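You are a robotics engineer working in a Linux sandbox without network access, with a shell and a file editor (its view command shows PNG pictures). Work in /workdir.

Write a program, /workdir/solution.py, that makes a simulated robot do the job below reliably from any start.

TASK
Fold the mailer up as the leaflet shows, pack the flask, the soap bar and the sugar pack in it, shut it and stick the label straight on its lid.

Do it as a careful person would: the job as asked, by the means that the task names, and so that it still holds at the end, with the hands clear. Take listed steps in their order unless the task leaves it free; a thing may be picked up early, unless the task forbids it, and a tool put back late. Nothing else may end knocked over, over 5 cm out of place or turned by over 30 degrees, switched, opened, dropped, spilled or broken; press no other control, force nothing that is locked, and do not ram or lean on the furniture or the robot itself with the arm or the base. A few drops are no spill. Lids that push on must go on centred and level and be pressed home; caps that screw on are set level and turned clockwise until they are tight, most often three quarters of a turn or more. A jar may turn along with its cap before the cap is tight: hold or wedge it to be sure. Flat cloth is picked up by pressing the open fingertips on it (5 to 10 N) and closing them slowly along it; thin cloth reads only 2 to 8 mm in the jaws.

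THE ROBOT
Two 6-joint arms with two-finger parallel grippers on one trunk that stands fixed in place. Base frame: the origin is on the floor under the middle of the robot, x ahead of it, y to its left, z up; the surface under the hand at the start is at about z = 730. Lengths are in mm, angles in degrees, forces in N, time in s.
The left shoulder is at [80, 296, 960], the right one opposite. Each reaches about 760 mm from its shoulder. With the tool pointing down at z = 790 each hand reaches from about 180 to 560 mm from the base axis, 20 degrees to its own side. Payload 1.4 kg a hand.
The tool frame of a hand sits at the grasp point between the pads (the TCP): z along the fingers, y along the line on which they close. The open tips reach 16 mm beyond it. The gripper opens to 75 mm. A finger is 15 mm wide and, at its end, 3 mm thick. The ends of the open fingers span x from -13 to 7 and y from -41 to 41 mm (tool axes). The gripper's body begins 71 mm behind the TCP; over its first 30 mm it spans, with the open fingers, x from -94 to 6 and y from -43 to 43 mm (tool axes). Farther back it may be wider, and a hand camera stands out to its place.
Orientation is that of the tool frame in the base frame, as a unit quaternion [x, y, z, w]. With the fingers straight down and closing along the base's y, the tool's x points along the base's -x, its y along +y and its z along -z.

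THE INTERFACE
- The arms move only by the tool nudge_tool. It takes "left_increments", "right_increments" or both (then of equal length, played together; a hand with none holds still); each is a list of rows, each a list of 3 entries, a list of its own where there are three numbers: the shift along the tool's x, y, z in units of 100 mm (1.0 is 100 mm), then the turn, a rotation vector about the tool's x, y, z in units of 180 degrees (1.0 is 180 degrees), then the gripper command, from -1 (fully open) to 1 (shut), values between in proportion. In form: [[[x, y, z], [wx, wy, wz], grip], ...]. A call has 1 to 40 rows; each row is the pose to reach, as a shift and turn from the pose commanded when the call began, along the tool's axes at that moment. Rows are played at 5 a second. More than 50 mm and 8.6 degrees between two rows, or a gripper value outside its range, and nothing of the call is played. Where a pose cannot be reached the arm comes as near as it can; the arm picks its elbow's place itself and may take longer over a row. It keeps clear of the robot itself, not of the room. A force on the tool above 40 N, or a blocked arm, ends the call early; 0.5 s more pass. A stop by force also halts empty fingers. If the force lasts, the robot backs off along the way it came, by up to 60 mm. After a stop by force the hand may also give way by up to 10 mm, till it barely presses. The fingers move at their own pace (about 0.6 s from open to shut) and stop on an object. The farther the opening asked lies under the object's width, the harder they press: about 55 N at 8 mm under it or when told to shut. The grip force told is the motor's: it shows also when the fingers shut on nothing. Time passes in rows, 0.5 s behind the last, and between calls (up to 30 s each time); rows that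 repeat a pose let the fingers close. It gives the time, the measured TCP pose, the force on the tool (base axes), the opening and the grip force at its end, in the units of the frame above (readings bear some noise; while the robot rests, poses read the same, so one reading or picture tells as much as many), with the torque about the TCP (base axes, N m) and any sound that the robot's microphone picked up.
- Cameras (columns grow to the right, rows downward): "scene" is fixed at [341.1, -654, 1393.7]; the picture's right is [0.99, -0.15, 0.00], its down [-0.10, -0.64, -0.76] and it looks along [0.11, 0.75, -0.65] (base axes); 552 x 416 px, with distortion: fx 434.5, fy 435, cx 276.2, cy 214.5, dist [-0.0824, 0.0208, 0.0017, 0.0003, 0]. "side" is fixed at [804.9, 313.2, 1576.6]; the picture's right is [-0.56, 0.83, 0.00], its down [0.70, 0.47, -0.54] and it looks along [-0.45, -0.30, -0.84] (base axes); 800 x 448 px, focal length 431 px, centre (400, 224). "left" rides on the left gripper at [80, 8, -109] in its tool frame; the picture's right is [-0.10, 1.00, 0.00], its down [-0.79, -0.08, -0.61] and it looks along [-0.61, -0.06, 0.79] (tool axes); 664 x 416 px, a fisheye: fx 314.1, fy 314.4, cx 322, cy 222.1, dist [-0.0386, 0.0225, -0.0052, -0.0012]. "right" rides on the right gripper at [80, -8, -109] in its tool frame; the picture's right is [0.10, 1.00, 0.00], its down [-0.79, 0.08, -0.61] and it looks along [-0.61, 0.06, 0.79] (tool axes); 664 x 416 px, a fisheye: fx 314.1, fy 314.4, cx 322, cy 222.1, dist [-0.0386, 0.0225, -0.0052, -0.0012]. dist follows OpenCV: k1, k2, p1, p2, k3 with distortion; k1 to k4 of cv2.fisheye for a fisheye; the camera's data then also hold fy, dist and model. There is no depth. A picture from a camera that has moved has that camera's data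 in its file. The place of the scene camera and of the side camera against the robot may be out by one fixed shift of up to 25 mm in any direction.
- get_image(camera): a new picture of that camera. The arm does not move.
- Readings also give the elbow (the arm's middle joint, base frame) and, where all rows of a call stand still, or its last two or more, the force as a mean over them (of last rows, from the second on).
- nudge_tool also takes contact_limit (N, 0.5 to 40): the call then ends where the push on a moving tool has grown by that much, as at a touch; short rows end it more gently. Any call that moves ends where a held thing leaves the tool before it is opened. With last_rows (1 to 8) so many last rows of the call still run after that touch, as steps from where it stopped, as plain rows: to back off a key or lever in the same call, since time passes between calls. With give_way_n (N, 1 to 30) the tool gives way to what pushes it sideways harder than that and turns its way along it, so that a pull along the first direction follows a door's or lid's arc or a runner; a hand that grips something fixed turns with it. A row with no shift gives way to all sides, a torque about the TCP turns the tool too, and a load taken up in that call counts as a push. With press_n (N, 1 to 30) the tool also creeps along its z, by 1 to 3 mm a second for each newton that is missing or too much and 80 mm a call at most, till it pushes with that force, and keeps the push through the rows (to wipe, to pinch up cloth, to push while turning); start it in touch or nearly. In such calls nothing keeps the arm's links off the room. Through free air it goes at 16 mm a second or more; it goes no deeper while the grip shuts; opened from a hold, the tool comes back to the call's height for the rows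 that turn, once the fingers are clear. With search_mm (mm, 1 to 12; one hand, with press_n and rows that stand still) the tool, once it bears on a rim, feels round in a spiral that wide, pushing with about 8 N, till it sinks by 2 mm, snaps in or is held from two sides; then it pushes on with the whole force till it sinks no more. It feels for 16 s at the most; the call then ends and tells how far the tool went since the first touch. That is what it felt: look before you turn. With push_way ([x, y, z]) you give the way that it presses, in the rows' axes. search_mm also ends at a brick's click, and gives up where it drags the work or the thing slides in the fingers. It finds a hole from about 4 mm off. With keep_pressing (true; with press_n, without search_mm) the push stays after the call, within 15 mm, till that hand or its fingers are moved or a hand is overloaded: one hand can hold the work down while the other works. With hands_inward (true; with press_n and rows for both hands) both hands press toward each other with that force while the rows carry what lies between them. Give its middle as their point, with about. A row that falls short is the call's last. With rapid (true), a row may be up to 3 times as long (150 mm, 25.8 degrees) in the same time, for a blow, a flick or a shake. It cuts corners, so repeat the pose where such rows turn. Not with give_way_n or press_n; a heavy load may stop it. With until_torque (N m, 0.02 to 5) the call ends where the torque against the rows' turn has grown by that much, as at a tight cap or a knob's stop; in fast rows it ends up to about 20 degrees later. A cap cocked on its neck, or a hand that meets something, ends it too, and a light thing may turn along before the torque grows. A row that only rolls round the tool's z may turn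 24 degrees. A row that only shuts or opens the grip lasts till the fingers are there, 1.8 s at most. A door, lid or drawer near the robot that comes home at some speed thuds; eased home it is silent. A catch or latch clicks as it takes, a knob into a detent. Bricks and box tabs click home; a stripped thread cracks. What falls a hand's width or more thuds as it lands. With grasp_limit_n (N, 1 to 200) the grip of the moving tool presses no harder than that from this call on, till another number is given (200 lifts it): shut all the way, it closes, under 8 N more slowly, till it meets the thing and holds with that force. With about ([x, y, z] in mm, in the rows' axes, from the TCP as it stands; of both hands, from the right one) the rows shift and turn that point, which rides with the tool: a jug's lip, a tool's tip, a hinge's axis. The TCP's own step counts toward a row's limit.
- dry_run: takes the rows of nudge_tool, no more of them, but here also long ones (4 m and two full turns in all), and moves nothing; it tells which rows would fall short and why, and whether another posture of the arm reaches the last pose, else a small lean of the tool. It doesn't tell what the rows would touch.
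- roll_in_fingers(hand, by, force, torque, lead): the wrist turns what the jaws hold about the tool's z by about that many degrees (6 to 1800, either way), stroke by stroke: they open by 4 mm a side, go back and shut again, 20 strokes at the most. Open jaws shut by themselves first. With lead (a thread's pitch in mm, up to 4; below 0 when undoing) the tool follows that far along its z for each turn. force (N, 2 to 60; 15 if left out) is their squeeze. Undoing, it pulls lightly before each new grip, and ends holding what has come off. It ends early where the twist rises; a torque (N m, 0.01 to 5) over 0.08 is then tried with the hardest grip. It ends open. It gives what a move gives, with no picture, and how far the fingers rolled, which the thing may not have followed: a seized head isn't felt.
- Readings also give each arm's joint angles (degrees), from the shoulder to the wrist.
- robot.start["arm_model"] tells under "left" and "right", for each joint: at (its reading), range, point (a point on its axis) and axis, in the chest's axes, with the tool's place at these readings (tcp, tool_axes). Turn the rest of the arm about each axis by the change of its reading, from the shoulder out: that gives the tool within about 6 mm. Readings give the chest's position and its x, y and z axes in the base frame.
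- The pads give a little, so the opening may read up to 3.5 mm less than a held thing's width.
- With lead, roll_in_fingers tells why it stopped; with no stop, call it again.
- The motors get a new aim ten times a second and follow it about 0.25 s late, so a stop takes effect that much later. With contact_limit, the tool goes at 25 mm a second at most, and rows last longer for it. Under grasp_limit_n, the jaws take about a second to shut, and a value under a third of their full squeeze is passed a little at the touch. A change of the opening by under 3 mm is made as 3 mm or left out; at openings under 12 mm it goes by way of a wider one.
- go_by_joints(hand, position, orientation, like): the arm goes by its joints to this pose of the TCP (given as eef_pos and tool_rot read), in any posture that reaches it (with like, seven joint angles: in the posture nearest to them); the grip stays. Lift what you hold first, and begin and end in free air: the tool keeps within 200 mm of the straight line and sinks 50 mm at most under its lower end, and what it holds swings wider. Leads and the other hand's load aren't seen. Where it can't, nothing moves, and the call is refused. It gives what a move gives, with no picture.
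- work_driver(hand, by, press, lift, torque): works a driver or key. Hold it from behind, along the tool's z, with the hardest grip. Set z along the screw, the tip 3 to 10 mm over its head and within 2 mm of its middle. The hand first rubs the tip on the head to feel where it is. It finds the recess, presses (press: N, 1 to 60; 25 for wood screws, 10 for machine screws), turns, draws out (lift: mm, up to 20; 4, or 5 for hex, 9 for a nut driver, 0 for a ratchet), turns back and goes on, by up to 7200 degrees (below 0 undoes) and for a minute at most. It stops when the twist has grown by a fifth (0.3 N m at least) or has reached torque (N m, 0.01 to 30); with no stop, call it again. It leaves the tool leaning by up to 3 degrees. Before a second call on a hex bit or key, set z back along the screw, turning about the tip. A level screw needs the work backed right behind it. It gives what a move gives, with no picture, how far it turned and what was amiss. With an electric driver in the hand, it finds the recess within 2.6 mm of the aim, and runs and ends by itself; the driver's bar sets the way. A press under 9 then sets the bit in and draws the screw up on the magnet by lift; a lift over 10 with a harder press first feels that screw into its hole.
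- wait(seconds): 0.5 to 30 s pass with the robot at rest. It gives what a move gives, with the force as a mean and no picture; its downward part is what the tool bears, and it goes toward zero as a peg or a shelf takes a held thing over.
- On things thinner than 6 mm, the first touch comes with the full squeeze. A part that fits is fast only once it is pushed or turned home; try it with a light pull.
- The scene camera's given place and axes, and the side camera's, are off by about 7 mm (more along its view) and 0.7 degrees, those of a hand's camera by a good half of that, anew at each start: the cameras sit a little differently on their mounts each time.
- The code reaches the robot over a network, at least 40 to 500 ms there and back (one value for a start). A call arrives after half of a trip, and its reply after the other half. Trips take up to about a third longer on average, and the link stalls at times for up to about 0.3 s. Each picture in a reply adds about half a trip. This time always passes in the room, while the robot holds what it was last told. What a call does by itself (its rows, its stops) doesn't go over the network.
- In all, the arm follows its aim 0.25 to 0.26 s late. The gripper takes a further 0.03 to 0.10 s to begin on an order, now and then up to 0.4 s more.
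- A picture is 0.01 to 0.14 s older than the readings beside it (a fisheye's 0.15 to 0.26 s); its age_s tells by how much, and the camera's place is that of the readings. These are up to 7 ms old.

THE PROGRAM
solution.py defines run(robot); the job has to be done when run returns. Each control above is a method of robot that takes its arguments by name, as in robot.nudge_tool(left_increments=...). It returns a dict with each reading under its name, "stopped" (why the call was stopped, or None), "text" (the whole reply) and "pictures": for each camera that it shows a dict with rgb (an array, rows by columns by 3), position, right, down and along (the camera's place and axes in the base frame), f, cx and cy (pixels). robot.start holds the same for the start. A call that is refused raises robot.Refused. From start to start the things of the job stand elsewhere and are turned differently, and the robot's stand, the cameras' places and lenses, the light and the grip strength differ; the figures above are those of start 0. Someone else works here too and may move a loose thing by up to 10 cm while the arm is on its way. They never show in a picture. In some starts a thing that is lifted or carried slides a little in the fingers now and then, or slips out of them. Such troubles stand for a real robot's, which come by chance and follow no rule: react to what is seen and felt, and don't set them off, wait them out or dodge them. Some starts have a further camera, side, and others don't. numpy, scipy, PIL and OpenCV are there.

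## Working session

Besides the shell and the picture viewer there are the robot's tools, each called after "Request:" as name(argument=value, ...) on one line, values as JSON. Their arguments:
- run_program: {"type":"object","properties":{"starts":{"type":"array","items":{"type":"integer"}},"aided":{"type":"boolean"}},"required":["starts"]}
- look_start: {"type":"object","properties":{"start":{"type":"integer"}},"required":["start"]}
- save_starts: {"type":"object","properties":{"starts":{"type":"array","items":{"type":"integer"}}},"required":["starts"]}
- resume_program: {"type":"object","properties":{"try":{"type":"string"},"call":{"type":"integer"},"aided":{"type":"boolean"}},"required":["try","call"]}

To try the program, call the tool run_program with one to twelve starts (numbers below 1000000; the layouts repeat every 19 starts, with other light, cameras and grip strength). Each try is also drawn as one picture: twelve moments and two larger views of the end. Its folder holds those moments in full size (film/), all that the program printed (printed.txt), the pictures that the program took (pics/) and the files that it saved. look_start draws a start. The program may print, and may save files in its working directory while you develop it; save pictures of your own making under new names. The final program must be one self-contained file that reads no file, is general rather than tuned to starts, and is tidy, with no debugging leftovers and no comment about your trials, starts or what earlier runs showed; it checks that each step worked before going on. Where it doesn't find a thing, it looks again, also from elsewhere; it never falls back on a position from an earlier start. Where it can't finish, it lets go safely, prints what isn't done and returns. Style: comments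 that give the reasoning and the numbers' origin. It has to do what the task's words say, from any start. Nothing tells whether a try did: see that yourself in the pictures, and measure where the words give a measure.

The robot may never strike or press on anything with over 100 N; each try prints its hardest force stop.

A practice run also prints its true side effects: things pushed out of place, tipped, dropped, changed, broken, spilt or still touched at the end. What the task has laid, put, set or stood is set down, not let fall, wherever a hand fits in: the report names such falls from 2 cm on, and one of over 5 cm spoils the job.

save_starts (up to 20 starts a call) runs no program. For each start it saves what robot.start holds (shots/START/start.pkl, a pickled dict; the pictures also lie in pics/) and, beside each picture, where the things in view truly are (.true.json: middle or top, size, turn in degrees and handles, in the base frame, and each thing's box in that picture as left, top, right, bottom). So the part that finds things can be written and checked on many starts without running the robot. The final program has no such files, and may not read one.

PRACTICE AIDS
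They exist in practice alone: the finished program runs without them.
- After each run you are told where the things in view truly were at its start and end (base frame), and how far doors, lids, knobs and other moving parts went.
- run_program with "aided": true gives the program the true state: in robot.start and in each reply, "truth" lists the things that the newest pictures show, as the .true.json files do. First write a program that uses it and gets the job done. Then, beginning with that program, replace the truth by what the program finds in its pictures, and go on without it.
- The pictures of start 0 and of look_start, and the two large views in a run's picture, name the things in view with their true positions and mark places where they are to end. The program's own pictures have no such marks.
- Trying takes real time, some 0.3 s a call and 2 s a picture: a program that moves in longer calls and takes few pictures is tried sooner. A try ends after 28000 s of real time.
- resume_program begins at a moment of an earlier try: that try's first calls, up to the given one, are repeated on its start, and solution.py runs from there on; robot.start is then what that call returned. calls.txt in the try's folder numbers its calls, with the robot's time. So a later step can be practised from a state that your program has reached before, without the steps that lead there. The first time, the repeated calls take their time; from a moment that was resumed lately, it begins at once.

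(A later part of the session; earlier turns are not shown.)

Request:
resume_program(try="063_start12", call=509, aided=true)

```text
start 12: the program ran to its end; ended at 1589 s after 102 calls; force stops 0; side effects: none; picture: runs/071_start12/film.png
truly, at the start (base frame, mm): mailer middle [333.0, 29.0, 731.0], turned -96.0 degrees; flask middle [311.0, 352.0, 740.0], turned 73.0 degrees; mailer inside top [337.0, 28.0, 733.0], turned -96.0 degrees; soap bar middle [614.0, 364.0, 740.0], turned 105.0 degrees; sugar pack middle [465.0, 290.0, 740.0], turned -25.0 degrees; label middle [519.0, -341.0, 805.0], turned -88.0 degrees; mailer left inner wall middle [355.0, 231.0, 731.0], turned to 0.0 degrees (shut 90.0, open 0.0); mailer right front ear middle [231.0, -87.0, 731.0], turned to -0.0 degrees (shut 90.0, open 0.0); mailer right outer wall middle [318.0, -106.0, 731.0], turned to -0.0 degrees (shut 90.0, open 0.0); mailer front wall middle [243.0, 38.0, 731.0], turned to 0.0 degrees (shut 90.0, open 0.0); mailer left wall top middle [351.0, 197.0, 731.0], turned to 0.0 degrees (shut 90.0, open 0.0); mailer right wall top middle [315.0, -140.0, 731.0], turned to 0.0 degrees (shut 90.0, open 0.0); mailer right inner wall middle [311.0, -174.0, 731.0], turned to 0.0 degrees (shut 90.0, open 0.0); mailer left outer wall middle [347.0, 163.0, 731.0], turned to -0.0 degrees (shut 90.0, open 0.0); mailer right back ear middle [408.0, -106.0, 731.0], turned to 0.0 degrees (shut 90.0, open 0.0); mailer back wall middle [423.0, 19.0, 731.0], turned to -0.0 degrees (shut 90.0, open 0.0)
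truly, at the end (base frame, mm): mailer middle [346.0, 281.0, 749.0], turned -33.0 degrees; flask middle [309.0, 353.0, 740.0], turned 72.0 degrees; mailer inside top [348.0, 284.0, 751.0], turned -33.0 degrees; soap bar middle [614.0, 364.0, 740.0], turned 105.0 degrees; sugar pack middle [465.0, 290.0, 740.0], turned -25.0 degrees; label middle [519.0, -341.0, 805.0], turned -88.0 degrees; mailer left lid wing middle [285.0, 335.0, 880.0], turned to 97.1 degrees (shut 90.0, open 0.0); mailer tuck flap middle [355.0, 274.0, 926.0], turned to 95.5 degrees (shut 90.0, open 0.0); mailer lid middle [372.0, 307.0, 878.0], turned to -0.5 degrees (shut 90.0, open 0.0); mailer left wall top middle [259.0, 323.0, 818.0], turned to 80.4 degrees (shut 90.0, open 0.0); mailer left inner wall middle [263.0, 327.0, 787.0], turned to 98.9 degrees (shut 90.0, open 0.0); mailer left outer wall middle [257.0, 331.0, 787.0], turned to 89.6 degrees (shut 90.0, open 0.0); mailer back wall middle [376.0, 323.0, 791.0], turned to 90.1 degrees (shut 90.0, open 0.0); mailer right lid wing middle [434.0, 240.0, 869.0], turned to 97.8 degrees (shut 90.0, open 0.0); mailer front wall middle [313.0, 227.0, 769.0], turned to 90.1 degrees (shut 90.0, open 0.0); mailer right wall top middle [427.0, 215.0, 805.0], turned to 80.5 degrees (shut 90.0, open 0.0)
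truly, parts that move: mailer left inner wall turns from 90 (shut) to 0 (open) degrees: 0 at the start, 0 to 99 on the way, 98.9 at the end; mailer right front ear turns from 90 (shut) to 0 (open) degrees: -0 at the start, -0 to 89.5 on the way, 89.5 at the end; mailer right outer wall turns from 90 (shut) to 0 (open) degrees: -0 at the start, -0 to 89.6 on the way, 89.6 at the end; mailer front wall turns from 90 (shut) to 0 (open) degrees: 0 at the start, 0 to 91.2 on the way, 90.1 at the end; mailer left wall top turns from 90 (shut) to 0 (open) degrees: 0 at the start, 0 to 80.4 on the way, 80.4 at the end; mailer right wall top turns from 90 (shut) to 0 (open) degrees: 0 at the start, 0 to 80.5 on the way, 80.5 at the end; mailer right inner wall turns from 90 (shut) to 0 (open) degrees: 0 at the start, 0 to 98.9 on the way, 98.8 at the end; mailer left outer wall turns from 90 (shut) to 0 (open) degrees: -0 at the start, -0 to 89.7 on the way, 89.6 at the end
```

```bash
cd /workdir && python3 tools/lg.py 71 525 | grep -v 'MARK\|\] the '
```

```text
[525] r [44 35 187][44 35 185] f56.2 M376,4,732 -92 t1 tf=79
[527] r [46 44 203][46 43 202] f56.1 M376,2,734 -92 t1 tf=47
[528] r [47 56 213][47 31 188] f0.0 M377,2,733 -91 t1
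[529] r [79 18 264][79 -6 238] f0.0 
[530] look right 151 328 [386 2 -91] {'tuck': 46} lfe=90
[532] look right 166 210 [388 1 -92] {} 
[533] r [49 80 217][50 36 219] f0.0 
[534] r [48 79 211][48 35 211] f0.2 M377,2,732 -91 t1 tf=54
[535] r [48 78 197][47 34 197] f0.0 M376,3,732 -92 tf=71
[536] r [48 76 185][48 31 186] f0.1 rbe=90 tf=89
[537] r [55 62 151][55 18 154] f0.8 M376,2,732 -92 tf=127
[538] r [55 64 139][55 20 142] f1.6 tf=133
[539] r [56 61 139][56 53 140] f35.0 M374,0,733 -92 t1 tf=172
[541] r [52 78 204][51 3 206] f0.0 M375,1,732 -91 t1 tf=104
[542] look right 138 186 [388 1 -91] {'tuck': 105, 'lid': 0} 
[551] ODD ['stopped in row 7 (right hand): the held thing left the tool; the comma']
[555] look right 137 242 [390 -1 -93] {'right wing': 94, 'lid': 0} M373,1,733 -91 t1 l=-2 rfe=90 rlw=98
[566] look right 0 374 [387 6 -92] {} M373,1,731 -91
[583] look left 124 242 [389 9 -91] {'left wing': 94, 'lid': 0} M372,0,731 -92 llw=98
[591] look left 181 303 [384 4 -92] {} 
[592] l [2 31 109][2 84 162] f0.1 
[593] l [-5 0 86][-4 56 136] f0.5 M367,1,731 -92 bw=91 l=14
[594] l [-5 -20 80][-3 37 129] f0.0 M332,2,731 -93 l=9
[595] l [-4 -40 80][-3 19 128] f0.1 M311,2,731 -92 l=7 tf=106
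[596] l [-1 -55 81][-2 4 120] f1.1 M299,2,731 -91
[597] l [-1 -59 110][-1 -4 118] f0.8 M293,3,734 -92 t2 tf=94
[598] l [0 -50 110][0 1 117] f54.3 M303,1,733 -92 t1 l=-0
[599] l [-1 -47 102][-1 1 119] f53.7 M303,3,731 -92 l=4 tf=100
[600] l [-1 -45 96][-1 -0 122] f53.9 M301,2,732 -91 l=7 tf=106
[601] l [0 -40 92][-0 -0 125] f53.5 M299,1,732 -90 l=11 tf=113
[602] l [2 -67 108][2 -8 101] f0.5 M297,1,735 -92 t3 l=-5 tf=105
[603] l [2 -61 102][2 -3 98] f0.7 M297,1,735 -92 t4 tf=112
[604] look right 0 434 [384 4 -92] {} 
[605] look scene 0 363 [384 4 -92] {} 
[606] l [3 -52 99][4 6 98] f0.7 M297,1,737 -92 t6 tf=114
[607] l [2 -54 100][2 5 98] f0.4 
[608] l [-2 -81 137][-3 -22 128] f0.9 M280,5,735 -92 t4 l=-2 tf=102
[610] look left 0 418 [384 4 -92] {} M346,281,749 -33 t11 tf=96
[611] look scene 0 352 [384 4 -92] {} 
```

```bash
cd /workdir && python3 - <<'E'
s=open('src/fold.py').read()
i=s.index("    # Shutting: the lid's angle")
s=s[:i]+'''    def tip_lid(self, hand):
        """The shut fingers lie slanting on the lid's top edge and draw it half way down. They press all the while,
        which keeps the box from sliding or tipping."""
        s, start = SIDES[hand], self.tracker.angles['lid']

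        def place(way, angle):
            return self.against('lid', {'lid': angle}, (0, 217), rot('x', 45) @ upright(-90 + way * 90))

        def rating(way):
            return self.rate(hand, [(T, 0) for T in (pose(40 * UP) @ place(way, start), place(way, start), place(way, 52))])

        way, = self.choose([(s,), (-s,)], rating, 'the lid')
        self.travel(hand, pose(40 * UP) @ place(way, start), 0)
        self.look(hand, moved=2)
        self.go(hand, place(way, start), speed=8)
        for angle, force in ((0, 8), (10, 8), (20, 8), (30, 6), (40, 4.5), (52, 4)):
            self.go(hand, place(way, max(angle, start)), speed=6, push=-force * UP)
        self.dwell()
        self.go(hand, place(way, 40), speed=6, push=-UP, hold=0)
        self.go(hand, place(way, 25), pose(40 * UP) @ place(way, 20), speed=8)
        self.look(hand, moved=8, changed={'lid': 30})

    # The lid's angle, the hand's lean towards the front, its opening and its downward push (N).
    SHUT = ((30, -5, 45, 1), (42, 4, 45, 2), (52, 14, 38, 2.5), (62, 24, 31, 2.5), (71, 30, 28, 2.5), (73, -10, 60, 2.5), (90, -10, 60, 3))

    def tuck_in(self, hand):
        """The jaws come astride the lid's edge and take it down. Closing a little, they nip the tuck flap inwards
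        till it has passed the front wall's rim; then the rear finger goes on alone."""
        s = SIDES[hand]

        def place(way, angle, lean, opening):
            R = rot('x', lean) @ upright(-90 + way * 90)
            tip = [0, np.sign(R[1, 1]) * opening / 2, 16]
            lid = panel_poses(np.eye(4), {'back': 90, 'lid': angle})['lid']
            return self.at(apply(lid, [0, PANELS['tuck'].at[1] - 30, 0]), R, tip), opening, tip

        def rating(way):
            return self.rate(hand, [place(way, *step[:3])[:2] for step in self.SHUT[::2]])

        way, = self.choose([(s,), (-s,)], rating, 'the lid')
        self.travel(hand, pose(60 * UP) @ place(way, self.tracker.angles['lid'], -5, 45)[0], 45)
        self.look(hand, moved=2)
        start = self.tracker.angles['lid']
        self.creep(hand, place(way, start, -5, 45)[0], 50 * UP)
        for angle, lean, opening, force in self.SHUT:
            T, _, tip = place(way, max(angle, start), lean, opening)
            self.go(hand, T, opening=[opening], speed=6, push=-force * UP, point=tip, grasp_limit_n=14)
'''
open('src/fold.py','w').write(s)
E
cat > exp/h5.py <<'E'
def experiment(d):
    aid(); b = upgrade(d.restore()); d.verbose = True
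    b.look('right'); b.look('scene')
    b.tip_lid('left'); b.look('right'); b.look('scene'); d.mark('tipped')
    b.tuck_in('left')
    b.look('right', 10); b.look('scene')
    b.go('left', b.here('left'), push=-10 * UP); b.dwell(); b.go('left', b.here('left')); b.go('left', pose([0, 0, 90]) @ b.here('left'))
    b.park('left'); b.look('left', 5); b.look('scene')
E
python3 tools/build.py h5 71 wings && python3 tools/mock.py | tail -5
```

```text
resume 071_start12 call 589
    self.travel(hand, pose(60 * UP) @ place(way, self.tracker.angles['lid'], -5, 45)[0], 45)
  File "solution.py", line 888, in travel
    raise Failure(f'the {hand} hand cannot reach that far (joints {end.round()})')
sol.Failure: the left hand cannot reach that far (joints [ 46.  62.  20. 106.  88. -47.])
```

```bash
cd /workdir && python3 - <<'E'
s=open('src/fold.py').read()
i=s.index("    def tuck_in(")
t=s[i:].replace("upright(-90 + way * 90)","upright(-90 + s * 90, way)").replace("way","pitch").replace("[(s,), (-s,)]","[(20,), (30,), (40,)]")
t=t.replace("return self.rate(hand, [place(pitch, *step[:3])[:2] for step in self.SHUT[::2]])","keys = [place(pitch, *step[:3])[:2] for step in self.SHUT[::2]]\n            return self.rate(hand, [(pose(60 * UP) @ keys[0][0], 45), *keys])")
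open('src/fold.py','w').write(s[:i]+t)
E
python3 tools/build.py h5 71 wings && python3 tools/mock.py | tail -5
```

```text
resume 071_start12 call 589
[591] the lid (-1,) 1.0
[606] the lid (20,) 1.0
mock ok, calls 38, 4 s
```

Request:
resume_program(try="071_start12", call=589, aided=true)

```text
start 12: the program ran to its end; ended at 1636 s after 38 calls; force stops 0; side effects: none; picture: runs/072_start12/film.png
truly, at the start (base frame, mm): mailer middle [333.0, 29.0, 731.0], turned -96.0 degrees; flask middle [311.0, 352.0, 740.0], turned 73.0 degrees; mailer inside top [337.0, 28.0, 733.0], turned -96.0 degrees; soap bar middle [614.0, 364.0, 740.0], turned 105.0 degrees; sugar pack middle [465.0, 290.0, 740.0], turned -25.0 degrees; label middle [519.0, -341.0, 805.0], turned -88.0 degrees; mailer left inner wall middle [355.0, 231.0, 731.0], turned to 0.0 degrees (shut 90.0, open 0.0); mailer right front ear middle [231.0, -87.0, 731.0], turned to -0.0 degrees (shut 90.0, open 0.0); mailer right outer wall middle [318.0, -106.0, 731.0], turned to -0.0 degrees (shut 90.0, open 0.0); mailer front wall middle [243.0, 38.0, 731.0], turned to 0.0 degrees (shut 90.0, open 0.0); mailer left wall top middle [351.0, 197.0, 731.0], turned to 0.0 degrees (shut 90.0, open 0.0); mailer right wall top middle [315.0, -140.0, 731.0], turned to 0.0 degrees (shut 90.0, open 0.0); mailer right inner wall middle [311.0, -174.0, 731.0], turned to 0.0 degrees (shut 90.0, open 0.0); mailer left outer wall middle [347.0, 163.0, 731.0], turned to -0.0 degrees (shut 90.0, open 0.0); mailer right back ear middle [408.0, -106.0, 731.0], turned to 0.0 degrees (shut 90.0, open 0.0); mailer back wall middle [423.0, 19.0, 731.0], turned to -0.0 degrees (shut 90.0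, open 0.0)
truly, at the end (base frame, mm): mailer middle [227.0, 26.0, 731.0], turned -96.0 degrees; flask middle [311.0, 352.0, 740.0], turned 73.0 degrees; soap bar middle [614.0, 364.0, 740.0], turned 105.0 degrees; sugar pack middle [465.0, 290.0, 740.0], turned -25.0 degrees; label middle [519.0, -341.0, 805.0], turned -88.0 degrees; mailer left lid wing middle [242.0, 114.0, 828.0], turned to 97.2 degrees (shut 90.0, open 0.0); mailer left wall top middle [238.0, 126.0, 795.0], turned to 80.4 degrees (shut 90.0, open 0.0); mailer left outer wall middle [239.0, 129.0, 763.0], turned to 89.6 degrees (shut 90.0, open 0.0); mailer left inner wall middle [238.0, 122.0, 765.0], turned to 98.9 degrees (shut 90.0, open 0.0); mailer left front ear middle [206.0, 130.0, 762.0], turned to 89.5 degrees (shut 90.0, open 0.0); label feeder middle [578.0, -338.0, 767.0], turned -88.0 degrees; mailer right lid wing middle [223.0, -62.0, 828.0], turned to 97.9 degrees (shut 90.0, open 0.0); mailer right wall top middle [216.0, -73.0, 795.0], turned to 80.5 degrees (shut 90.0, open 0.0); mailer tuck flap middle [200.0, 29.0, 867.0], turned to 102.8 degrees (shut 90.0, open 0.0); mailer lid middle [252.0, 24.0, 841.0], turned to 34.2 degrees (shut 90.0, open 0.0); mailer right outer wall middle [216.0, -76.0, 763.0], turned to 89.6 degrees (shut 90.0, open 0.0)
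truly, parts that move: mailer left inner wall turns from 90 (shut) to 0 (open) degrees: 0 at the start, 0 to 99 on the way, 98.9 at the end; mailer right front ear turns from 90 (shut) to 0 (open) degrees: -0 at the start, -0 to -0 on the way, -0 at the end; mailer right outer wall turns from 90 (shut) to 0 (open) degrees: -0 at the start, -0 to 89.6 on the way, 89.6 at the end; mailer front wall turns from 90 (shut) to 0 (open) degrees: 0 at the start, 0 to 91.2 on the way, 90 at the end; mailer left wall top turns from 90 (shut) to 0 (open) degrees: 0 at the start, 0 to 80.4 on the way, 80.4 at the end; mailer right wall top turns from 90 (shut) to 0 (open) degrees: 0 at the start, 0 to 80.5 on the way, 80.5 at the end; mailer right inner wall turns from 90 (shut) to 0 (open) degrees: 0 at the start, 0 to 98.9 on the way, 98.8 at the end; mailer left outer wall turns from 90 (shut) to 0 (open) degrees: -0 at the start, -0 to 89.7 on the way, 89.6 at the end
```

```bash
cd /workdir && python3 tools/lg.py 72 | grep -v 'MARK\|\] the '
```

```text
[590] look right 311 426 [385 2 -92] {} M372,0,731 -92 bw=90 fw=90 liw=99 llw=98 low=90 lwt=80 rlw=98 rwt=80 tf=103
[591] look scene 235 361 [385 3 -92] {} 
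[593] look left 92 166 [383 5 -92] {} riw=99 row=90
[594] l [1 106 159] f38.4 
[595] l [-0 103 156] f38.5 M372,0,732 -92
[596] l [-0 70 150] f38.9 M372,0,731 -92 l=15
[597] l [0 42 138] f38.1 M372,1,731 -92 l=30
[598] l [-2 18 135] f39.0 M369,3,736 -92 t4 l=36
[599] l [-2 2 130] f38.8 M369,3,739 -92 t7 l=41
[600] l [-2 -12 121] f39.0 M369,3,742 -92 t10 l=48
[602] l [1 7 138] f39.5 M365,0,739 -92 t7 l=36
[603] l [0 47 199] f38.5 M334,3,731 -102 l=27
[604] look left 0 250 [383 5 -92] {'lid': 30} 
[605] look right 0 381 [383 5 -92] {} 
[606] look scene 0 334 [383 5 -92] {} 
[608] look left 0 126 [383 5 -92] {} 
[609] l [-1 -22 202][-1 23 198] f0.0 
[610] l [-0 -22 171][-0 23 168] f0.1 
[611] l [-0 -21 146][-0 24 143] f0.1 l=31
[612] l [-1 -24 142][-1 21 139] f0.0 M333,3,731 -102 l=33
[613] l [-3 -39 124][-3 6 127] f0.1 M318,7,731 -100 l=40
[614] l [-3 -43 110][-4 -5 119] f0.0 M317,7,731 -100 l=49
[615] l [-2 -43 97][-2 -13 110] f0.2 l=59
[616] l [2 -34 90][2 -10 105] f0.0 
[617] l [-3 -84 96][-3 -24 85] f0.0 M247,18,731 -103 l=37
[618] l [-1 -82 73][-1 -22 63] f0.0 M232,24,731 -99
[619] look right 0 329 [383 5 -92] {} M231,24,731 -99
[620] look scene 0 369 [383 5 -92] {} M230,25,731 -98 l=35
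[621] l [-2 -82 70][-3 -22 60] f0.0 M228,26,731 -97
[623] l [-3 -82 70][-3 -22 60] f0.0 
[624] l [-2 -83 167][-2 -23 157] f0.0 M227,26,731 -96
[626] look left 0 359 [383 5 -92] {} lfe=90
[627] look scene 0 370 [383 5 -92] {} 
```

```bash
cd /workdir
python3 tools/pics.py 72 left,right,scene 3 0.66 0,1,2,3,4,5,6,7,9
```

```text
9
```

View /workdir/v/a.png

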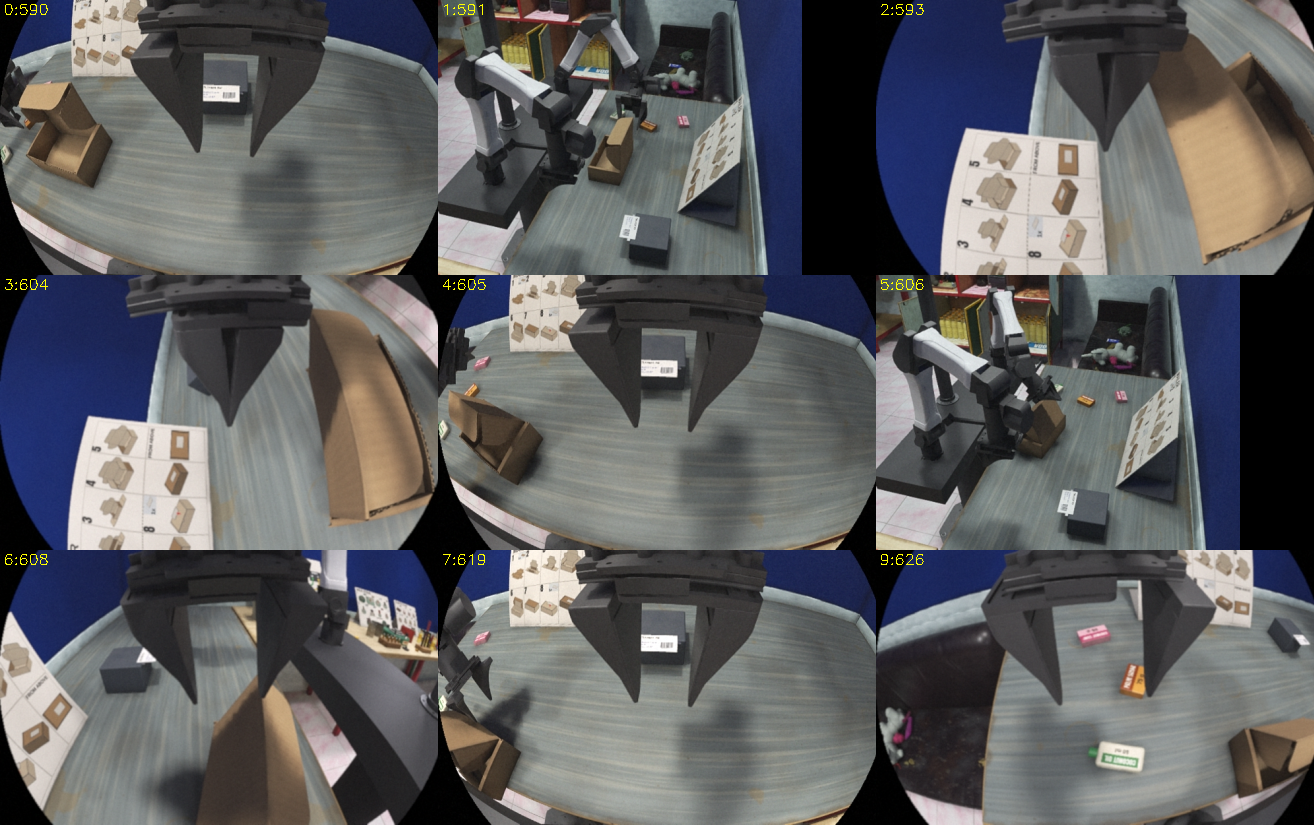

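```bash
cd /workdir && cat > /tmp/t1.py <<'E'
import sys; sys.path.insert(0,'/workdir/tools')
from lib import *
# colour of the lit card per camera and look
for r in every(64):
    L=log(r); b=up(bot_from(r,'cal')); out={}
    for nm,kw,rep,ex in L:
        if nm=='get_image' and 'P' in ex:
            c=kw['camera']; set_state(b,ex); p=b.picture(c,rep['pictures'][c]); tr=b.tracker
            T = np.array(list(panel_poses(tr.M, tr.angles).values()))[EDGE_PANEL]
            balance(p, np.einsum('nij,nj->ni', T[:, :3, :2], EDGE_AT - 20 * EDGE_OUT) + T[:, :3, 3])
            out.setdefault(c,[]).append(p.colour.sum((0,1))/p.rgb.sum((0,1)))
    print(r,*[f'{c[0]} {np.mean(v,0)} {np.std(v,0)[1]:.2f} {np.std([np.log(g[0]/g[2]) for g in v]):.3f}' for c,v in out.items()])
E
python3 /tmp/t1.py; ls runs | tr '\n' ' ' | sed 's/_start/:/g'; for r in $(seq 40 72); do python3 - <<E
import pickle,glob
for f in glob.glob('/workdir/runs/0${r}_*/log.pkl'):
    L=pickle.load(open(f,'rb')); n=sum('P' in l[3] for l in L)
    if n: print('$r:',n,end='  ')
E
done
```

```text
64:1 l [1.16 1.01 0.93] 0.01 0.002 r [0.99 0.97 0.91] 0.04 0.005 s [1.26 1.27 1.24] 0.00 0.000
64:4 l [1.07 1.01 0.95] 0.01 0.002 r [1.23 1.23 1.17] 0.05 0.004 s [1.29 1.29 1.23] 0.00 0.000
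64:7 l [0.93 0.93 0.93] 0.01 0.001 r [0.92 0.94 0.95] 0.05 0.004 s [1.15 1.18 1.18] 0.00 0.000
64:10 l [1.12 1.09 1.07] 0.05 0.004 r [1.16 1.13 1.08] 0.00 0.003 s [1.23 1.23 1.18] 0.00 0.000
64:15 l [0.98 0.97 0.94] 0.02 0.002 r [1.03 1.02 0.97] 0.01 0.002 s [1.09 1.12 1.11] 0.00 0.000
002:0 003:0 004:0 005:12 006:12 007:12 008:12 009:12 010:12 011:12 012:12 013:12 014:12 015:12 016:12 017:12 018:12 019:12 020:12 021:12 022:12 023:12 024:12 025:12 026:12 027:12 028:12 029:12 030:12 031:12 032:12 033:12 034:12 035:12 036:12 037:12 038:12 039:12 040:12 041:12 042:12 043:12 044:12 045:12 046:12 047:12 048:12 049:12 050:12 051:12 052:12 053:12 054:12 055:12 056:12 057:12 058:12 059:12 060:12 061:12 062:12 063:12 064:1 064:10 064:15 064:4 064:7 065:12 066:12 067:12 068:12 069:12 070:12 071:12 072:12 40: 3  41: 36  42: 7  43: 18  44: 5  45: 35  46: 18  47: 15  48: 22  49: 15  50: 2  51: 28  52: 30  53: 19  54: 5  55: 11  56: 2  57: 9  58: 4  59: 2  60: 5  61: 2  62: 6  63: 5  64: 15  64: 15  64: 15  64: 15  64: 15  65: 9  66: 21  67: 20  68: 8  69: 5  70: 22  71: 22  72: 11  
```

```bash
cd /workdir && python3 - <<'E'
s=open('src/track.py').read()
i=s.index("def balance("); j=s.index("class Tracker")
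s=s[:i]+'''def white_balance(picture, pts):
    """The gains that give the card its known colour; it is expected at most of these points."""
    uv, ok = picture.project(pts)
    colours = cv2.blur(picture.rgb, (3, 3))[uv[ok, 1].astype(int), uv[ok, 0].astype(int)] + 1.0
    warmth = np.log(colours[:, 0] / colours[:, 2])
    # Whatever the cast, card is this warm; table and hands are 0.4 colder than the card.
    colours = colours[(warmth > 0.2) & (warmth < 0.75) & (colours[:, 1] > 50)]
    if len(colours) < 20:
        return np.ones(3, np.float32)
    return np.float32(CARD_COLOUR / np.median(colours[colours[:, 1] >= np.median(colours[:, 1])], 0))


def is_card(colour):
    red, green, blue = np.moveaxis(colour + 3.0, -1, 0)
    return (red > 1.28 * blue) & (red < 2.5 * blue) & (green > 1.08 * blue) & (red > 1.05 * green) & (red < 1.5 * green)


def silhouette(picture, rims):
    """The pixels that these closed lines of points enclose."""
    mask = np.zeros(picture.rgb.shape[:2], np.uint8)
    uv = np.int32(picture.project(np.vstack(rims))[0] * 8)
    for line in np.split(uv, np.cumsum([len(rim) for rim in rims])[:-1]):
        cv2.fillPoly(mask, [line], 1, shift=3)
    return mask


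'''+s[j:]
s=s.replace('''        good &= (np.roll(green, -6, 1) > 62) | (reach[:, None] < 4)
''','''        good &= profiles(picture.covered, uv, normal, s) == 0
''')
s=s.replace('''        red, green, blue = np.moveaxis(colour, -1, 0)
        warmth = (red - blue) / (red + blue + 20)''','''        red, blue = colour[..., 0], colour[..., 2]
        warmth = (red - blue) / (red + blue + 10)''')
s=s.replace('''        chosen = np.flatnonzero(ok)
''','''        ok &= ~profiles(picture.covered, uv, normal, np.array([-2.0, 2.0])).any(1)
        chosen = np.flatnonzero(ok)
''')
i=s.index("    def observe("); j=s.index("        mailer = self.block['mailer']\n        H = np.vstack")
s=s[:i]+'''    def search(self, pictures):
        """Shift and turn the mailer, and its doubtful creases, till its silhouette best covers the card in these pictures."""
        mailer = self.block['mailer']
        y0, y = self.x[mailer], self.x[mailer]
        doubt = np.diag(np.linalg.inv(self.P))[mailer] ** -0.5
        doubt[[0, 1, 5]] = np.hypot(doubt[[0, 1, 5]], (2, 2, 1))
        # A pixel counts by its width in mm, which makes an error of one pixel cost the same in every camera.
        votes = [np.float32(np.where(is_card(cv2.blur(p.colour, (3, 3))), 1.0, p.covered - 1.0)
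                            * np.linalg.norm(p.T[:3, 3] - self.M[:3, 3]) / p.f[0]) for p in pictures]

        def score(y):
            poses = panel_poses(*self.unpack(y))
            rims = [apply(poses[name], RIMS[name]) for name in PANELS]
            agreement = sum(np.vdot(vote, silhouette(p, rims)) for p, vote in zip(pictures, votes))
            return agreement - 60 * np.log1p(((y - y0) / doubt) ** 2).sum()

        for _ in range(8):
            before = y
            for k in (0, 1, 5, *6 + np.flatnonzero(doubt[6:] > 2.5)):
                steps = np.array([2, 4, 7, 11, 16, 24, 36, 54, 80]) / (2 if k == 5 else 1)
                trials = [y + step * np.eye(len(y))[k] for step in (*steps, *-steps)]
                y = max([y] + [trial for trial in trials if k < 6 or -8 < trial[k] < 150], key=score)
            if y is before:
                break
        self.x[mailer] = y
        self.P[mailer, mailer] += (y - y0) ** 2

    def observe(self, picture):
        """Fit the model's edges to a picture and take the result into the state. Returns the points that fit."""
        name = picture.name
        C, H = self.camera(picture)
'''+s[j:]
s=s.replace("def camera(self, name, picture):","def camera(self, picture):").replace('''how it changes with the state."""
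        block = self.block[name]''','''how it changes with the state."""
        name, block = picture.name, self.block[picture.name]''')
s=s.replace("'scene': [14, 14, 16, 0.7, 0.7, 0.7], 'side': [14, 14, 16, 0.7, 0.7, 0.7],\n                   ","'scene': [14, 14, 16, 0.7, 0.7, 0.7], ")
open('src/track.py','w').write(s)
s=open('src/model.py').read()
s=s.replace('''EDGE_PANEL, EDGE_AT, EDGE_OUT = make_edges()
''','''def make_rim(outline, step=25):
    """Points round a panel, close enough together for the fisheye's bent lines."""
    return np.vstack([np.linspace([*a, CARD / 2], [*b, CARD / 2], int(np.linalg.norm(b - a) / step) + 1, endpoint=False)
                      for a, b in zip(outline, np.roll(outline, -1, 0))])


EDGE_PANEL, EDGE_AT, EDGE_OUT = make_edges()
RIMS = {name: make_rim(panel.outline) for name, panel in PANELS.items()}
''')
open('src/model.py','w').write(s)
s=open('src/bot.py').read()
i=s.index("    def picture("); j=s.index("    def send(")
s=s[:i]+'''    def picture(self, name, data=None):
        picture = Picture(name, data or self.robot.get_image(camera=name)['pictures'][name])
        if name in HANDS:
            picture.q, picture.way = self.arms[name].q, self.arms[name].way
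        picture.T = self.tracker.camera(picture)[0]
        picture.colour = picture.rgb * self.gains.get(name, np.float32(1))
        picture.covered = np.zeros(picture.rgb.shape[:2], np.uint8)
        for arm in self.arms.values():
            draw_arm(picture.covered, picture, arm)
        return picture

    def look(self, *names, moved=0, changed=None):
        """Take pictures and bring the mailer's state up to date. It may have moved by about so many mm,
        and these creases are now expected at these angles. Returns how many edge points fit."""
        pictures = [self.picture(name) for name in names]
        self.tracker.loosen(moved, changed or {})
        self.tracker.search(pictures)
        return sum(self.tracker.observe(picture) for picture in pictures)

'''+s[j:]
s=s.replace("        self.clicks = 0\n","        self.gains = {}             # each camera's white balance\n        self.clicks = 0\n")
i=s.index("        return self.tracker.observe(name, picture, M if")
s=s[:i]+'''        if off[0] < 120 and off[1] < 15:
            picture.T = self.tracker.M @ inv(M) @ picture.T
            self.gains[name] = white_balance(picture, card_points(self.tracker.M, {}))
            picture.colour = picture.rgb * self.gains[name]
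        return self.tracker.observe(picture)
'''
open('src/bot.py','w').write(s)
s=open('src/cam.py').read()
s=s.replace("def __init__(self, data, T=None):\n","def __init__(self, name, data):\n        self.name = name\n").replace("self.given if T is None else T","self.given")
open('src/cam.py','w').write(s)
s=open('src/arm.py').read()
s=s.replace("Picture(start['pictures'][hand])","Picture(hand, start['pictures'][hand])")
open('src/arm.py','w').write(s)
s=open('src/shape.py').read()
s=s.replace('''def distance(a, b):''','''def draw_arm(mask, picture, arm):
    """Mark the pixels in which an arm may stand."""
    T = arm.true_pose()
    for part in (*np.split(both(ROUGH_FINGER, arm.width), 2), PALM, PALM * [1, 1.25, 1.2] + [6, 0, 0]):
        uv, ok = picture.project(apply(T, part))
        if ok.any():
            hull = cv2.convexHull(np.int32(uv))
            cv2.fillPoly(mask, [hull], 1)
            cv2.polylines(mask, [hull], True, 1, 14 if picture.name == arm.hand else 6)
    links = placed(arm, arm.q, 0)[1][2 * len(ROUGH_FINGER) + len(PALM):]
    links = np.vstack([links, rod(*arm.chain(arm.q)[1][1:3], 42)])
    uv, _ = picture.project(links[:, :3])
    for centre, (*point, radius) in zip(uv, np.c_[apply(inv(picture.T), links[:, :3]), links[:, 3]]):
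        if point[2] > radius:
            cv2.circle(mask, np.int32(centre).tolist(), int(picture.f[0] * radius / np.linalg.norm(point)) + 2, 1, -1)


def distance(a, b):''',1)
open('src/shape.py','w').write(s)
E
cat >> tools/lib.py <<'E'
def truths(run):
    L=log(run); T={}; out=[]
    for l in L:
        for t in l[2].get('truth') or []: T[t['name']]=t
        out.append(dict(T))
    return out
_G={}
def gains_of(run):
    n=folder(run).split('start')[-1]
    if n not in _G:
        st=pickle.load(open(f'/workdir/shots/{n}/start.pkl','rb')); _G[n]={}
        m=[t for t in json.load(open(glob.glob(f'/workdir/shots/{n}/pics/*scene.true.json')[0]))['things'] if t['name']=='mailer'][0]
        for c in ('scene','left','right'): _G[n][c]=white_balance(Picture(c,st['pictures'][c]),card_points(pose([*m['centre'][:2],TABLE],rot('z',m['yaw'])),{}))
    return _G[n]
def looks(run,need='P'):
    """(call, bot set to that moment, picture, extras, truth) for each picture of a run"""
    L=log(run); b=up(bot_from(run,'end')); b.gains=getattr(b,'gains',None) or gains_of(run); TT=truths(run); w={}
    n0=int(open(folder(run)+'/solution.py').read().split('\nN0 = ')[-1].split('\n')[0])
    for i,(nm,kw,r,ex) in enumerate(L):
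        for h in HANDS: w[h]=r.get(h+'_grip_width',w.get(h))
        if nm=='get_image' and need in ex:
            set_state(b,ex)
            for h in HANDS: b.arms[h].width=w[h]
            if 'P' in ex: b.tracker.P=ex['P'].copy(); b.tracker.x=ex['x0'].copy()
            yield n0+i,b,b.picture(kw['camera'],r['pictures'][kw['camera']]),ex,TT[i]
def overlay(p,tr,mask=True):
    im=np.clip(p.colour,0,255).astype(np.uint8).copy()
    if mask:
        im[is_card(cv2.blur(p.colour,(3,3)))]|=np.uint8([128,0,0]); im[p.covered>0]|=np.uint8([0,0,128])
    poses=panel_poses(tr.M,tr.angles)
    for n in PANELS: cv2.polylines(im,[np.int32(p.project(apply(poses[n],RIMS[n]))[0]*8)],True,(0,255,0),1,cv2.LINE_AA,3)
    return np.ascontiguousarray(im[::-1,::-1]) if p.name in HANDS else im
def small(im,k=0.62): return cv2.resize(im,None,fx=k,fy=k,interpolation=cv2.INTER_AREA)
E
cat > /tmp/t1.py <<'E'
import sys,time; sys.path.insert(0,'/workdir/tools')
from lib import *
ims=[]
for n,b,p,ex,T in looks('72'):
    tr=b.tracker; tr.loosen(3,{'lid':tr.angles['lid']+10}); t=time.time(); tr.search([p]); c=tr.x[tr.block['mailer'][[0,1,5,8]]].round(); k=tr.observe(p)
    print(n,p.name,c,tr.x[tr.block['mailer'][[0,1,5,8]]].round(1),T['mailer']['centre'][:2],T['mailer']['yaw'],ex['true']['lid'],k,getattr(p,'fit',[0,0])[:2],round(time.time()-t,1))
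    ims.append(small(overlay(p,tr)))
save(sheet([ims[k] for k in (1,3,4,5,6,7)],3))
E
python3 /tmp/t1.py
```

```text
590 right [383.   3. -92.   1.] [383.3   1.7 -91.5  -0.1] [372.0, 0.0] -92.0 -0.3 265 (265, 388) 0.6
591 scene [385.   6. -92.   1.] [384.6   3.3 -92.2  -1. ] [372.0, 0.0] -92.0 -0.3 220 (220, 326) 0.5
593 left [399.   5. -94.   8.] [382.    5.3 -91.8  -1.9] [372.0, 0.0] -92.0 -0.3 85 (85, 124) 0.6
604 left [ 345.    7. -103.   29.] [ 344.2    7.3 -101.9   27.8] [334.0, 3.0] -102.0 27.1 107 (107, 162) 0.6
605 right [ 347.    7. -102.   28.] [ 343.4    2.1 -101.7   26.3] [334.0, 3.0] -102.0 27.1 178 (178, 315) 0.6
606 scene [355.  11. -95.  34.] [ 347.7    5.6 -101.7   26.5] [334.0, 3.0] -102.0 27.1 141 (141, 252) 0.6
608 left [ 345.   -0. -102.   28.] [ 346.4    4.6 -102.1   27.3] [334.0, 3.0] -102.0 27.1 84 (84, 109) 0.6
619 right [ 250.   28. -103.   49.] [243.7  26.4 -98.9  45.5] [231.0, 24.0] -99.0 36.1 79 (79, 173) 0.9
620 scene [245.  45. -98.  48.] [244.9  41.1 -97.5  45.9] [230.0, 25.0] -98.0 35.2 116 (116, 136) 0.6
626 left [241.  30. -97.  36.] [238.8  31.5 -96.3  35.6] [227.0, 26.0] -96.0 34.2 103 (103, 199) 0.8
627 scene [238.  29. -97.  33.] [240.   33.4 -95.8  35.6] [227.0, 26.0] -96.0 34.2 185 (185, 231) 0.9
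```

View /workdir/v/a.png

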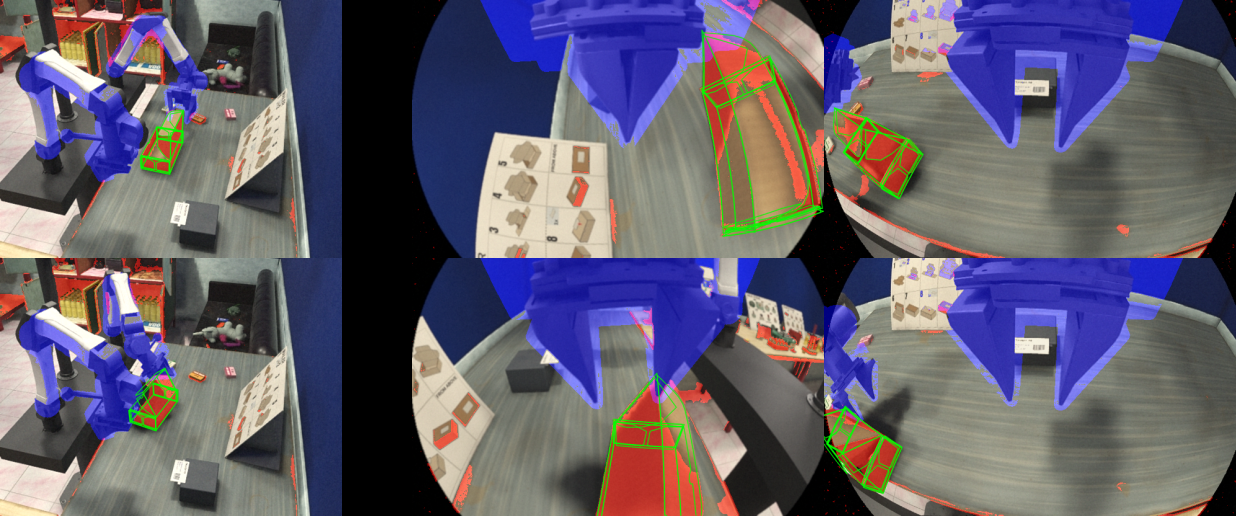

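```bash
cd /workdir && cat > /tmp/t1.py <<'E'
import sys,time; sys.path.insert(0,'/workdir/tools')
from lib import *
ims=[]
for r in every(64):
    best={}
    for n,b,p,ex,T in looks(r,'x'):
        if n<38: continue
        for k in ('flask','soap bar','sugar pack','label'):
            t=T[k]; c=np.array([*t['centre'][:2],t['foot_top_z'][1]]); uv,ok=p.project(c); d=np.linalg.norm(c-p.T[:3,3])
            if ok and not p.covered[int(uv[1]),int(uv[0])] and d<best.get(k,[1e9])[0]:
                best[k]=d,np.clip(p.sample(plane(pose(c,rot('z',t['yaw']-90)),np.arange(-48,48,.55),np.arange(-70,70,.55)),p.colour)[0],0,255).astype(np.uint8)
    ims+=[best[k][1] for k in ('flask','soap bar','sugar pack','label')]
save(sheet(ims[:16],4))
E
python3 /tmp/t1.py
```

```text
(no output)
```

View /workdir/v/a.png

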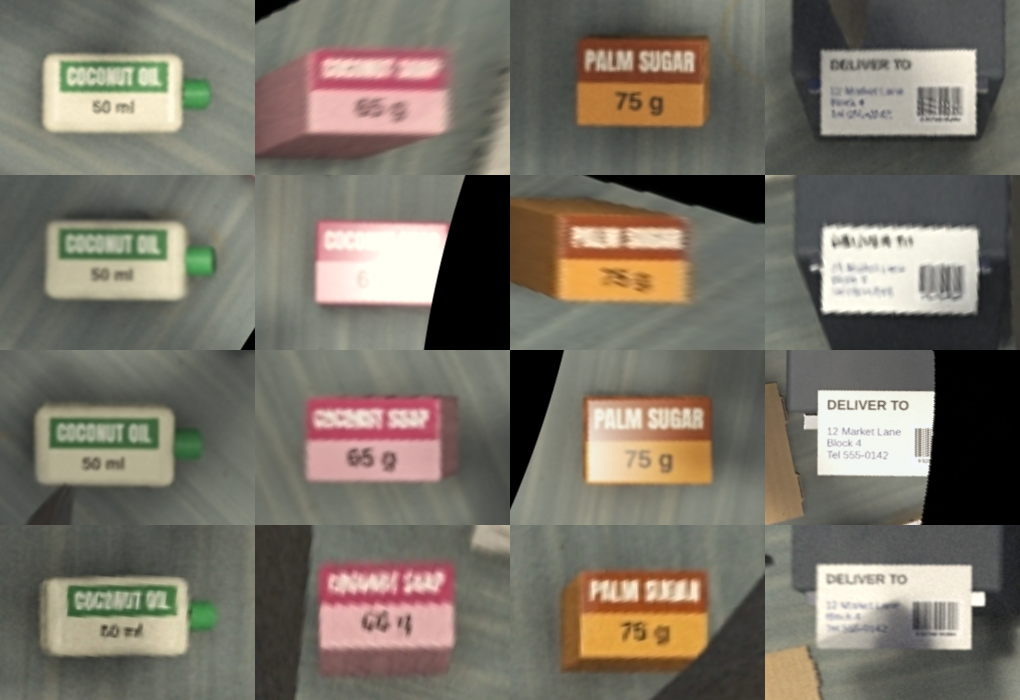

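```bash
cd /workdir && cat >> tools/lib.py <<'E'
def layout(n):
    T={}
    for f in glob.glob(f'/workdir/shots/{n}/pics/*.true.json'):
        for t in json.load(open(f))['things']: T[t['name']]=t
    return T
def tpose(t): return pose([*t['centre'][:2],TABLE],rot('z',t['yaw']))
E
cat > /tmp/t1.py <<'E'
import sys,time; sys.path.insert(0,'/workdir/tools')
from lib import *
names=set()
for n in range(19): names|={k for k in layout(n) if 'mailer' not in k}
for r in every(64): names|={k for k in truths(r)[-1] if 'mailer' not in k}
print(names)
ims=[]
for n in range(19):
    st=pickle.load(open(f'shots/{n}/start.pkl','rb')); p=Picture('scene',st['pictures']['scene']); T=layout(n)
    sc,M=find_blank(p); p.T=tpose(T['mailer'])@inv(M)@p.T
    im=p.sample(plane(pose([0,0,TABLE]),np.arange(950,0,-4.6),np.arange(650,-600,-4.6)))[0].copy()
    for x in (168,400,600,800): cv2.line(im,(0,int((950-x)/4.6)),(8,int((950-x)/4.6)),(255,255,0),1)
    cv2.line(im,(141,200),(141,206),(255,255,0),1)
    cv2.putText(im,str(n),(10,14),0,0.5,(255,255,0),1); ims.append(im)
save(sheet(ims,5))
E
python3 /tmp/t1.py
```

```text
{'label', 'flask', 'soap bar', 'label feeder', 'sugar pack', 'red hose coupling'}
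```

View /workdir/v/a.png

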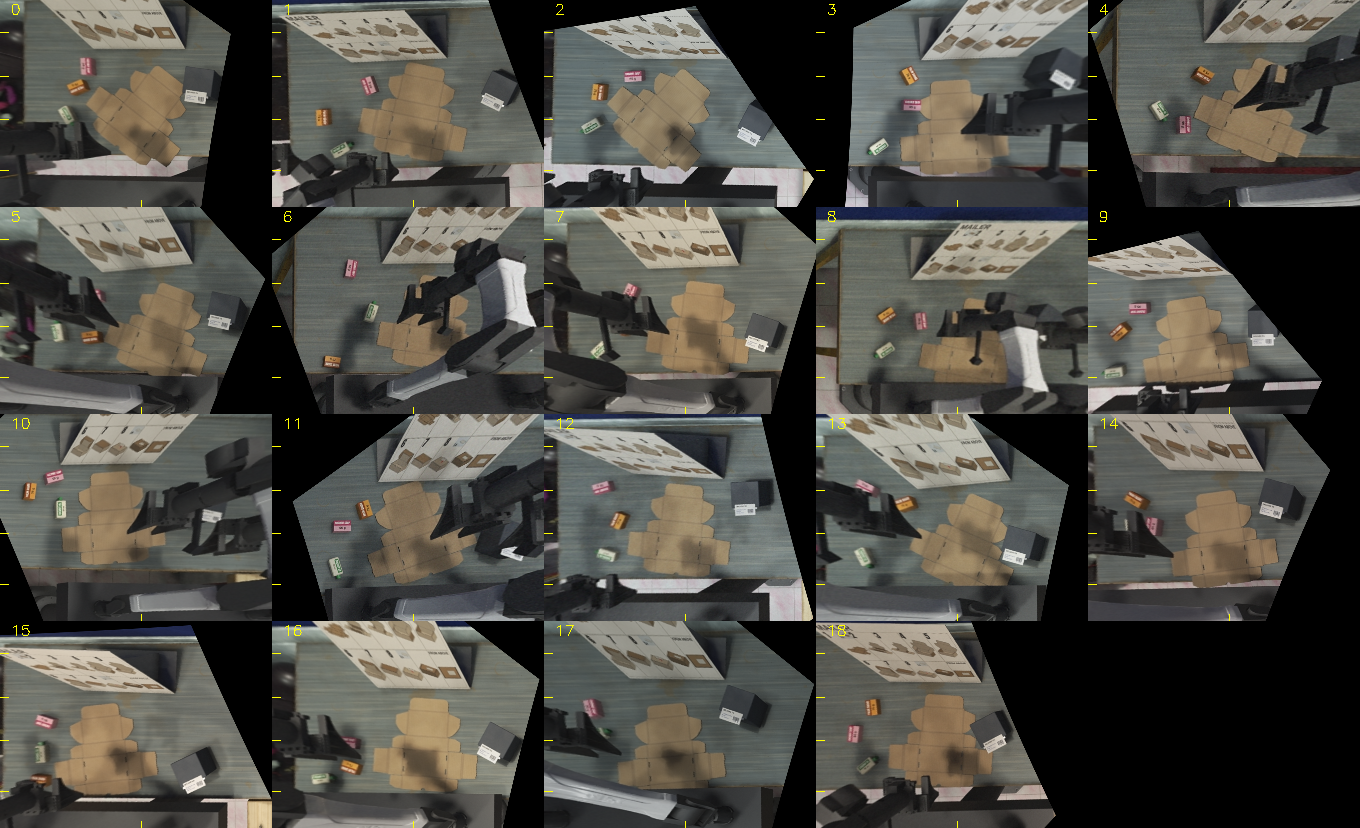

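```bash
cd /workdir && cat > /tmp/t1.py <<'E'
import sys,time; sys.path.insert(0,'/workdir/tools')
from lib import *
b=up(bot_from('71','wings'))
for a in b.arms.values(): a.errors=a.errors*0
def best(L,point,hand):
    out=[]
    for lean in (90,75,60,50,40,30):
        sc=[(b.rate(hand,[(T,25),(T@pose([0,0,-40]),25)]),way,pitch) for way in (1,-1) for pitch in (0,20,-20,40,-40) for T in [L@pose(point,rot('x',lean)@upright(-90+90*way,pitch))@pose(-TIP)]]
        m=max(sc,key=lambda s:min(s[0],.5)); out.append(f'{lean}:{m[1]}/{m[2]}' if m[0]>0.3 else '-')
    return ' '.join(out)
for n in range(19):
    T=layout(n); m=T['mailer']; t=T.get('label')
    print(n,m['centre'][:2],m['yaw'],t and (t['centre'][:2],t['yaw'],best(tpose(t),[0,-10,75],'right')))
for x,y,yaw in ((390,0,-90),(390,60,-90),(430,0,-90),(390,0,-70),(350,0,-60)):
    print(x,y,yaw,best(pose([x,y,730],rot('z',yaw)),[10,-10,70],'right'))
E
python3 /tmp/t1.py | sed 's/\.0//g'
```

```text
0 [371, 35] -127 ([491, -295], -98, '- 75:1/-20 60:1/0 50:1/0 40:1/0 30:1/0')
1 [359, 7] -103 ([481, -375], -118, '- 75:1/-20 60:1/0 50:1/0 40:1/0 30:1/0')
2 [356, 137] -130 ([368, -313], -117, '- 75:1/-40 60:1/-20 50:1/0 40:1/0 30:1/0')
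3 [279, 22] -87 ([549, -324], -121, '- 75:1/0 60:1/0 50:1/0 40:1/0 30:1/0')
4 [370, -72] -112 ([586, -353], -101, '- 75:1/-20 60:1/0 50:1/0 40:1/0 30:1/0')
5 [300, -69] -109 ([388, -403], -102, '- - 60:1/-40 50:1/-20 40:1/0 30:1/0')
6 [334, -68] -99 ([301, -401], -102, '- - - - 40:1/-40 30:1/-20')
7 [311, -53] -98 ([304, -356], -110, '- - - 50:1/-40 40:1/-20 30:1/0')
8 [236, -50] -100 ([375, -287], -125, '- 75:1/-20 60:1/0 50:1/0 40:1/0 30:1/0')
9 [243, 152] -82 ([378, -180], -91, '- - 60:1/-40 50:1/-20 40:1/0 30:1/0')
10 [388, 133] -85 ([456, -204], -100, '- 75:1/-20 60:1/0 50:1/0 40:1/0 30:1/0')
11 [330, -24] -73 ([283, -303], -111, '- - - - 40:1/-40 30:1/-20')
12 [333, 29] -96 ([519, -341], -88, '- 75:1/-40 60:1/0 50:1/0 40:1/0 30:1/0')
13 [283, -17] -114 ([279, -311], -106, '- - - - 40:1/-40 30:1/-20')
14 [293, 25] -83 ([458, -243], -107, '- 75:1/-20 60:1/0 50:1/0 40:1/0 30:1/0')
15 [275, 162] -84 ([243, -300], -65, '- - - - - 30:-1/-40')
16 [297, -54] -94 ([326, -383], -118, '- - 60:1/-40 50:1/-20 40:1/-20 30:1/0')
17 [272, 58] -86 ([462, -276], -110, '- 75:1/-20 60:1/0 50:1/0 40:1/0 30:1/0')
18 [319, 78] -95 ([403, -198], -64, '- 75:-1/-40 60:-1/-20 50:1/-40 40:1/0 30:1/0')
390 0 -90 - - - 50:1/-20 40:1/0 30:1/0
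390 60 -90 - - - 50:1/-20 40:1/0 30:1/0
430 0 -90 - 75:1/-20 60:1/0 50:1/0 40:1/0 30:1/0
390 0 -70 - - 60:-1/-40 50:1/20 40:1/0 30:1/0
350 0 -60 - - 60:-1/-40 50:1/40 40:1/0 30:1/0
```

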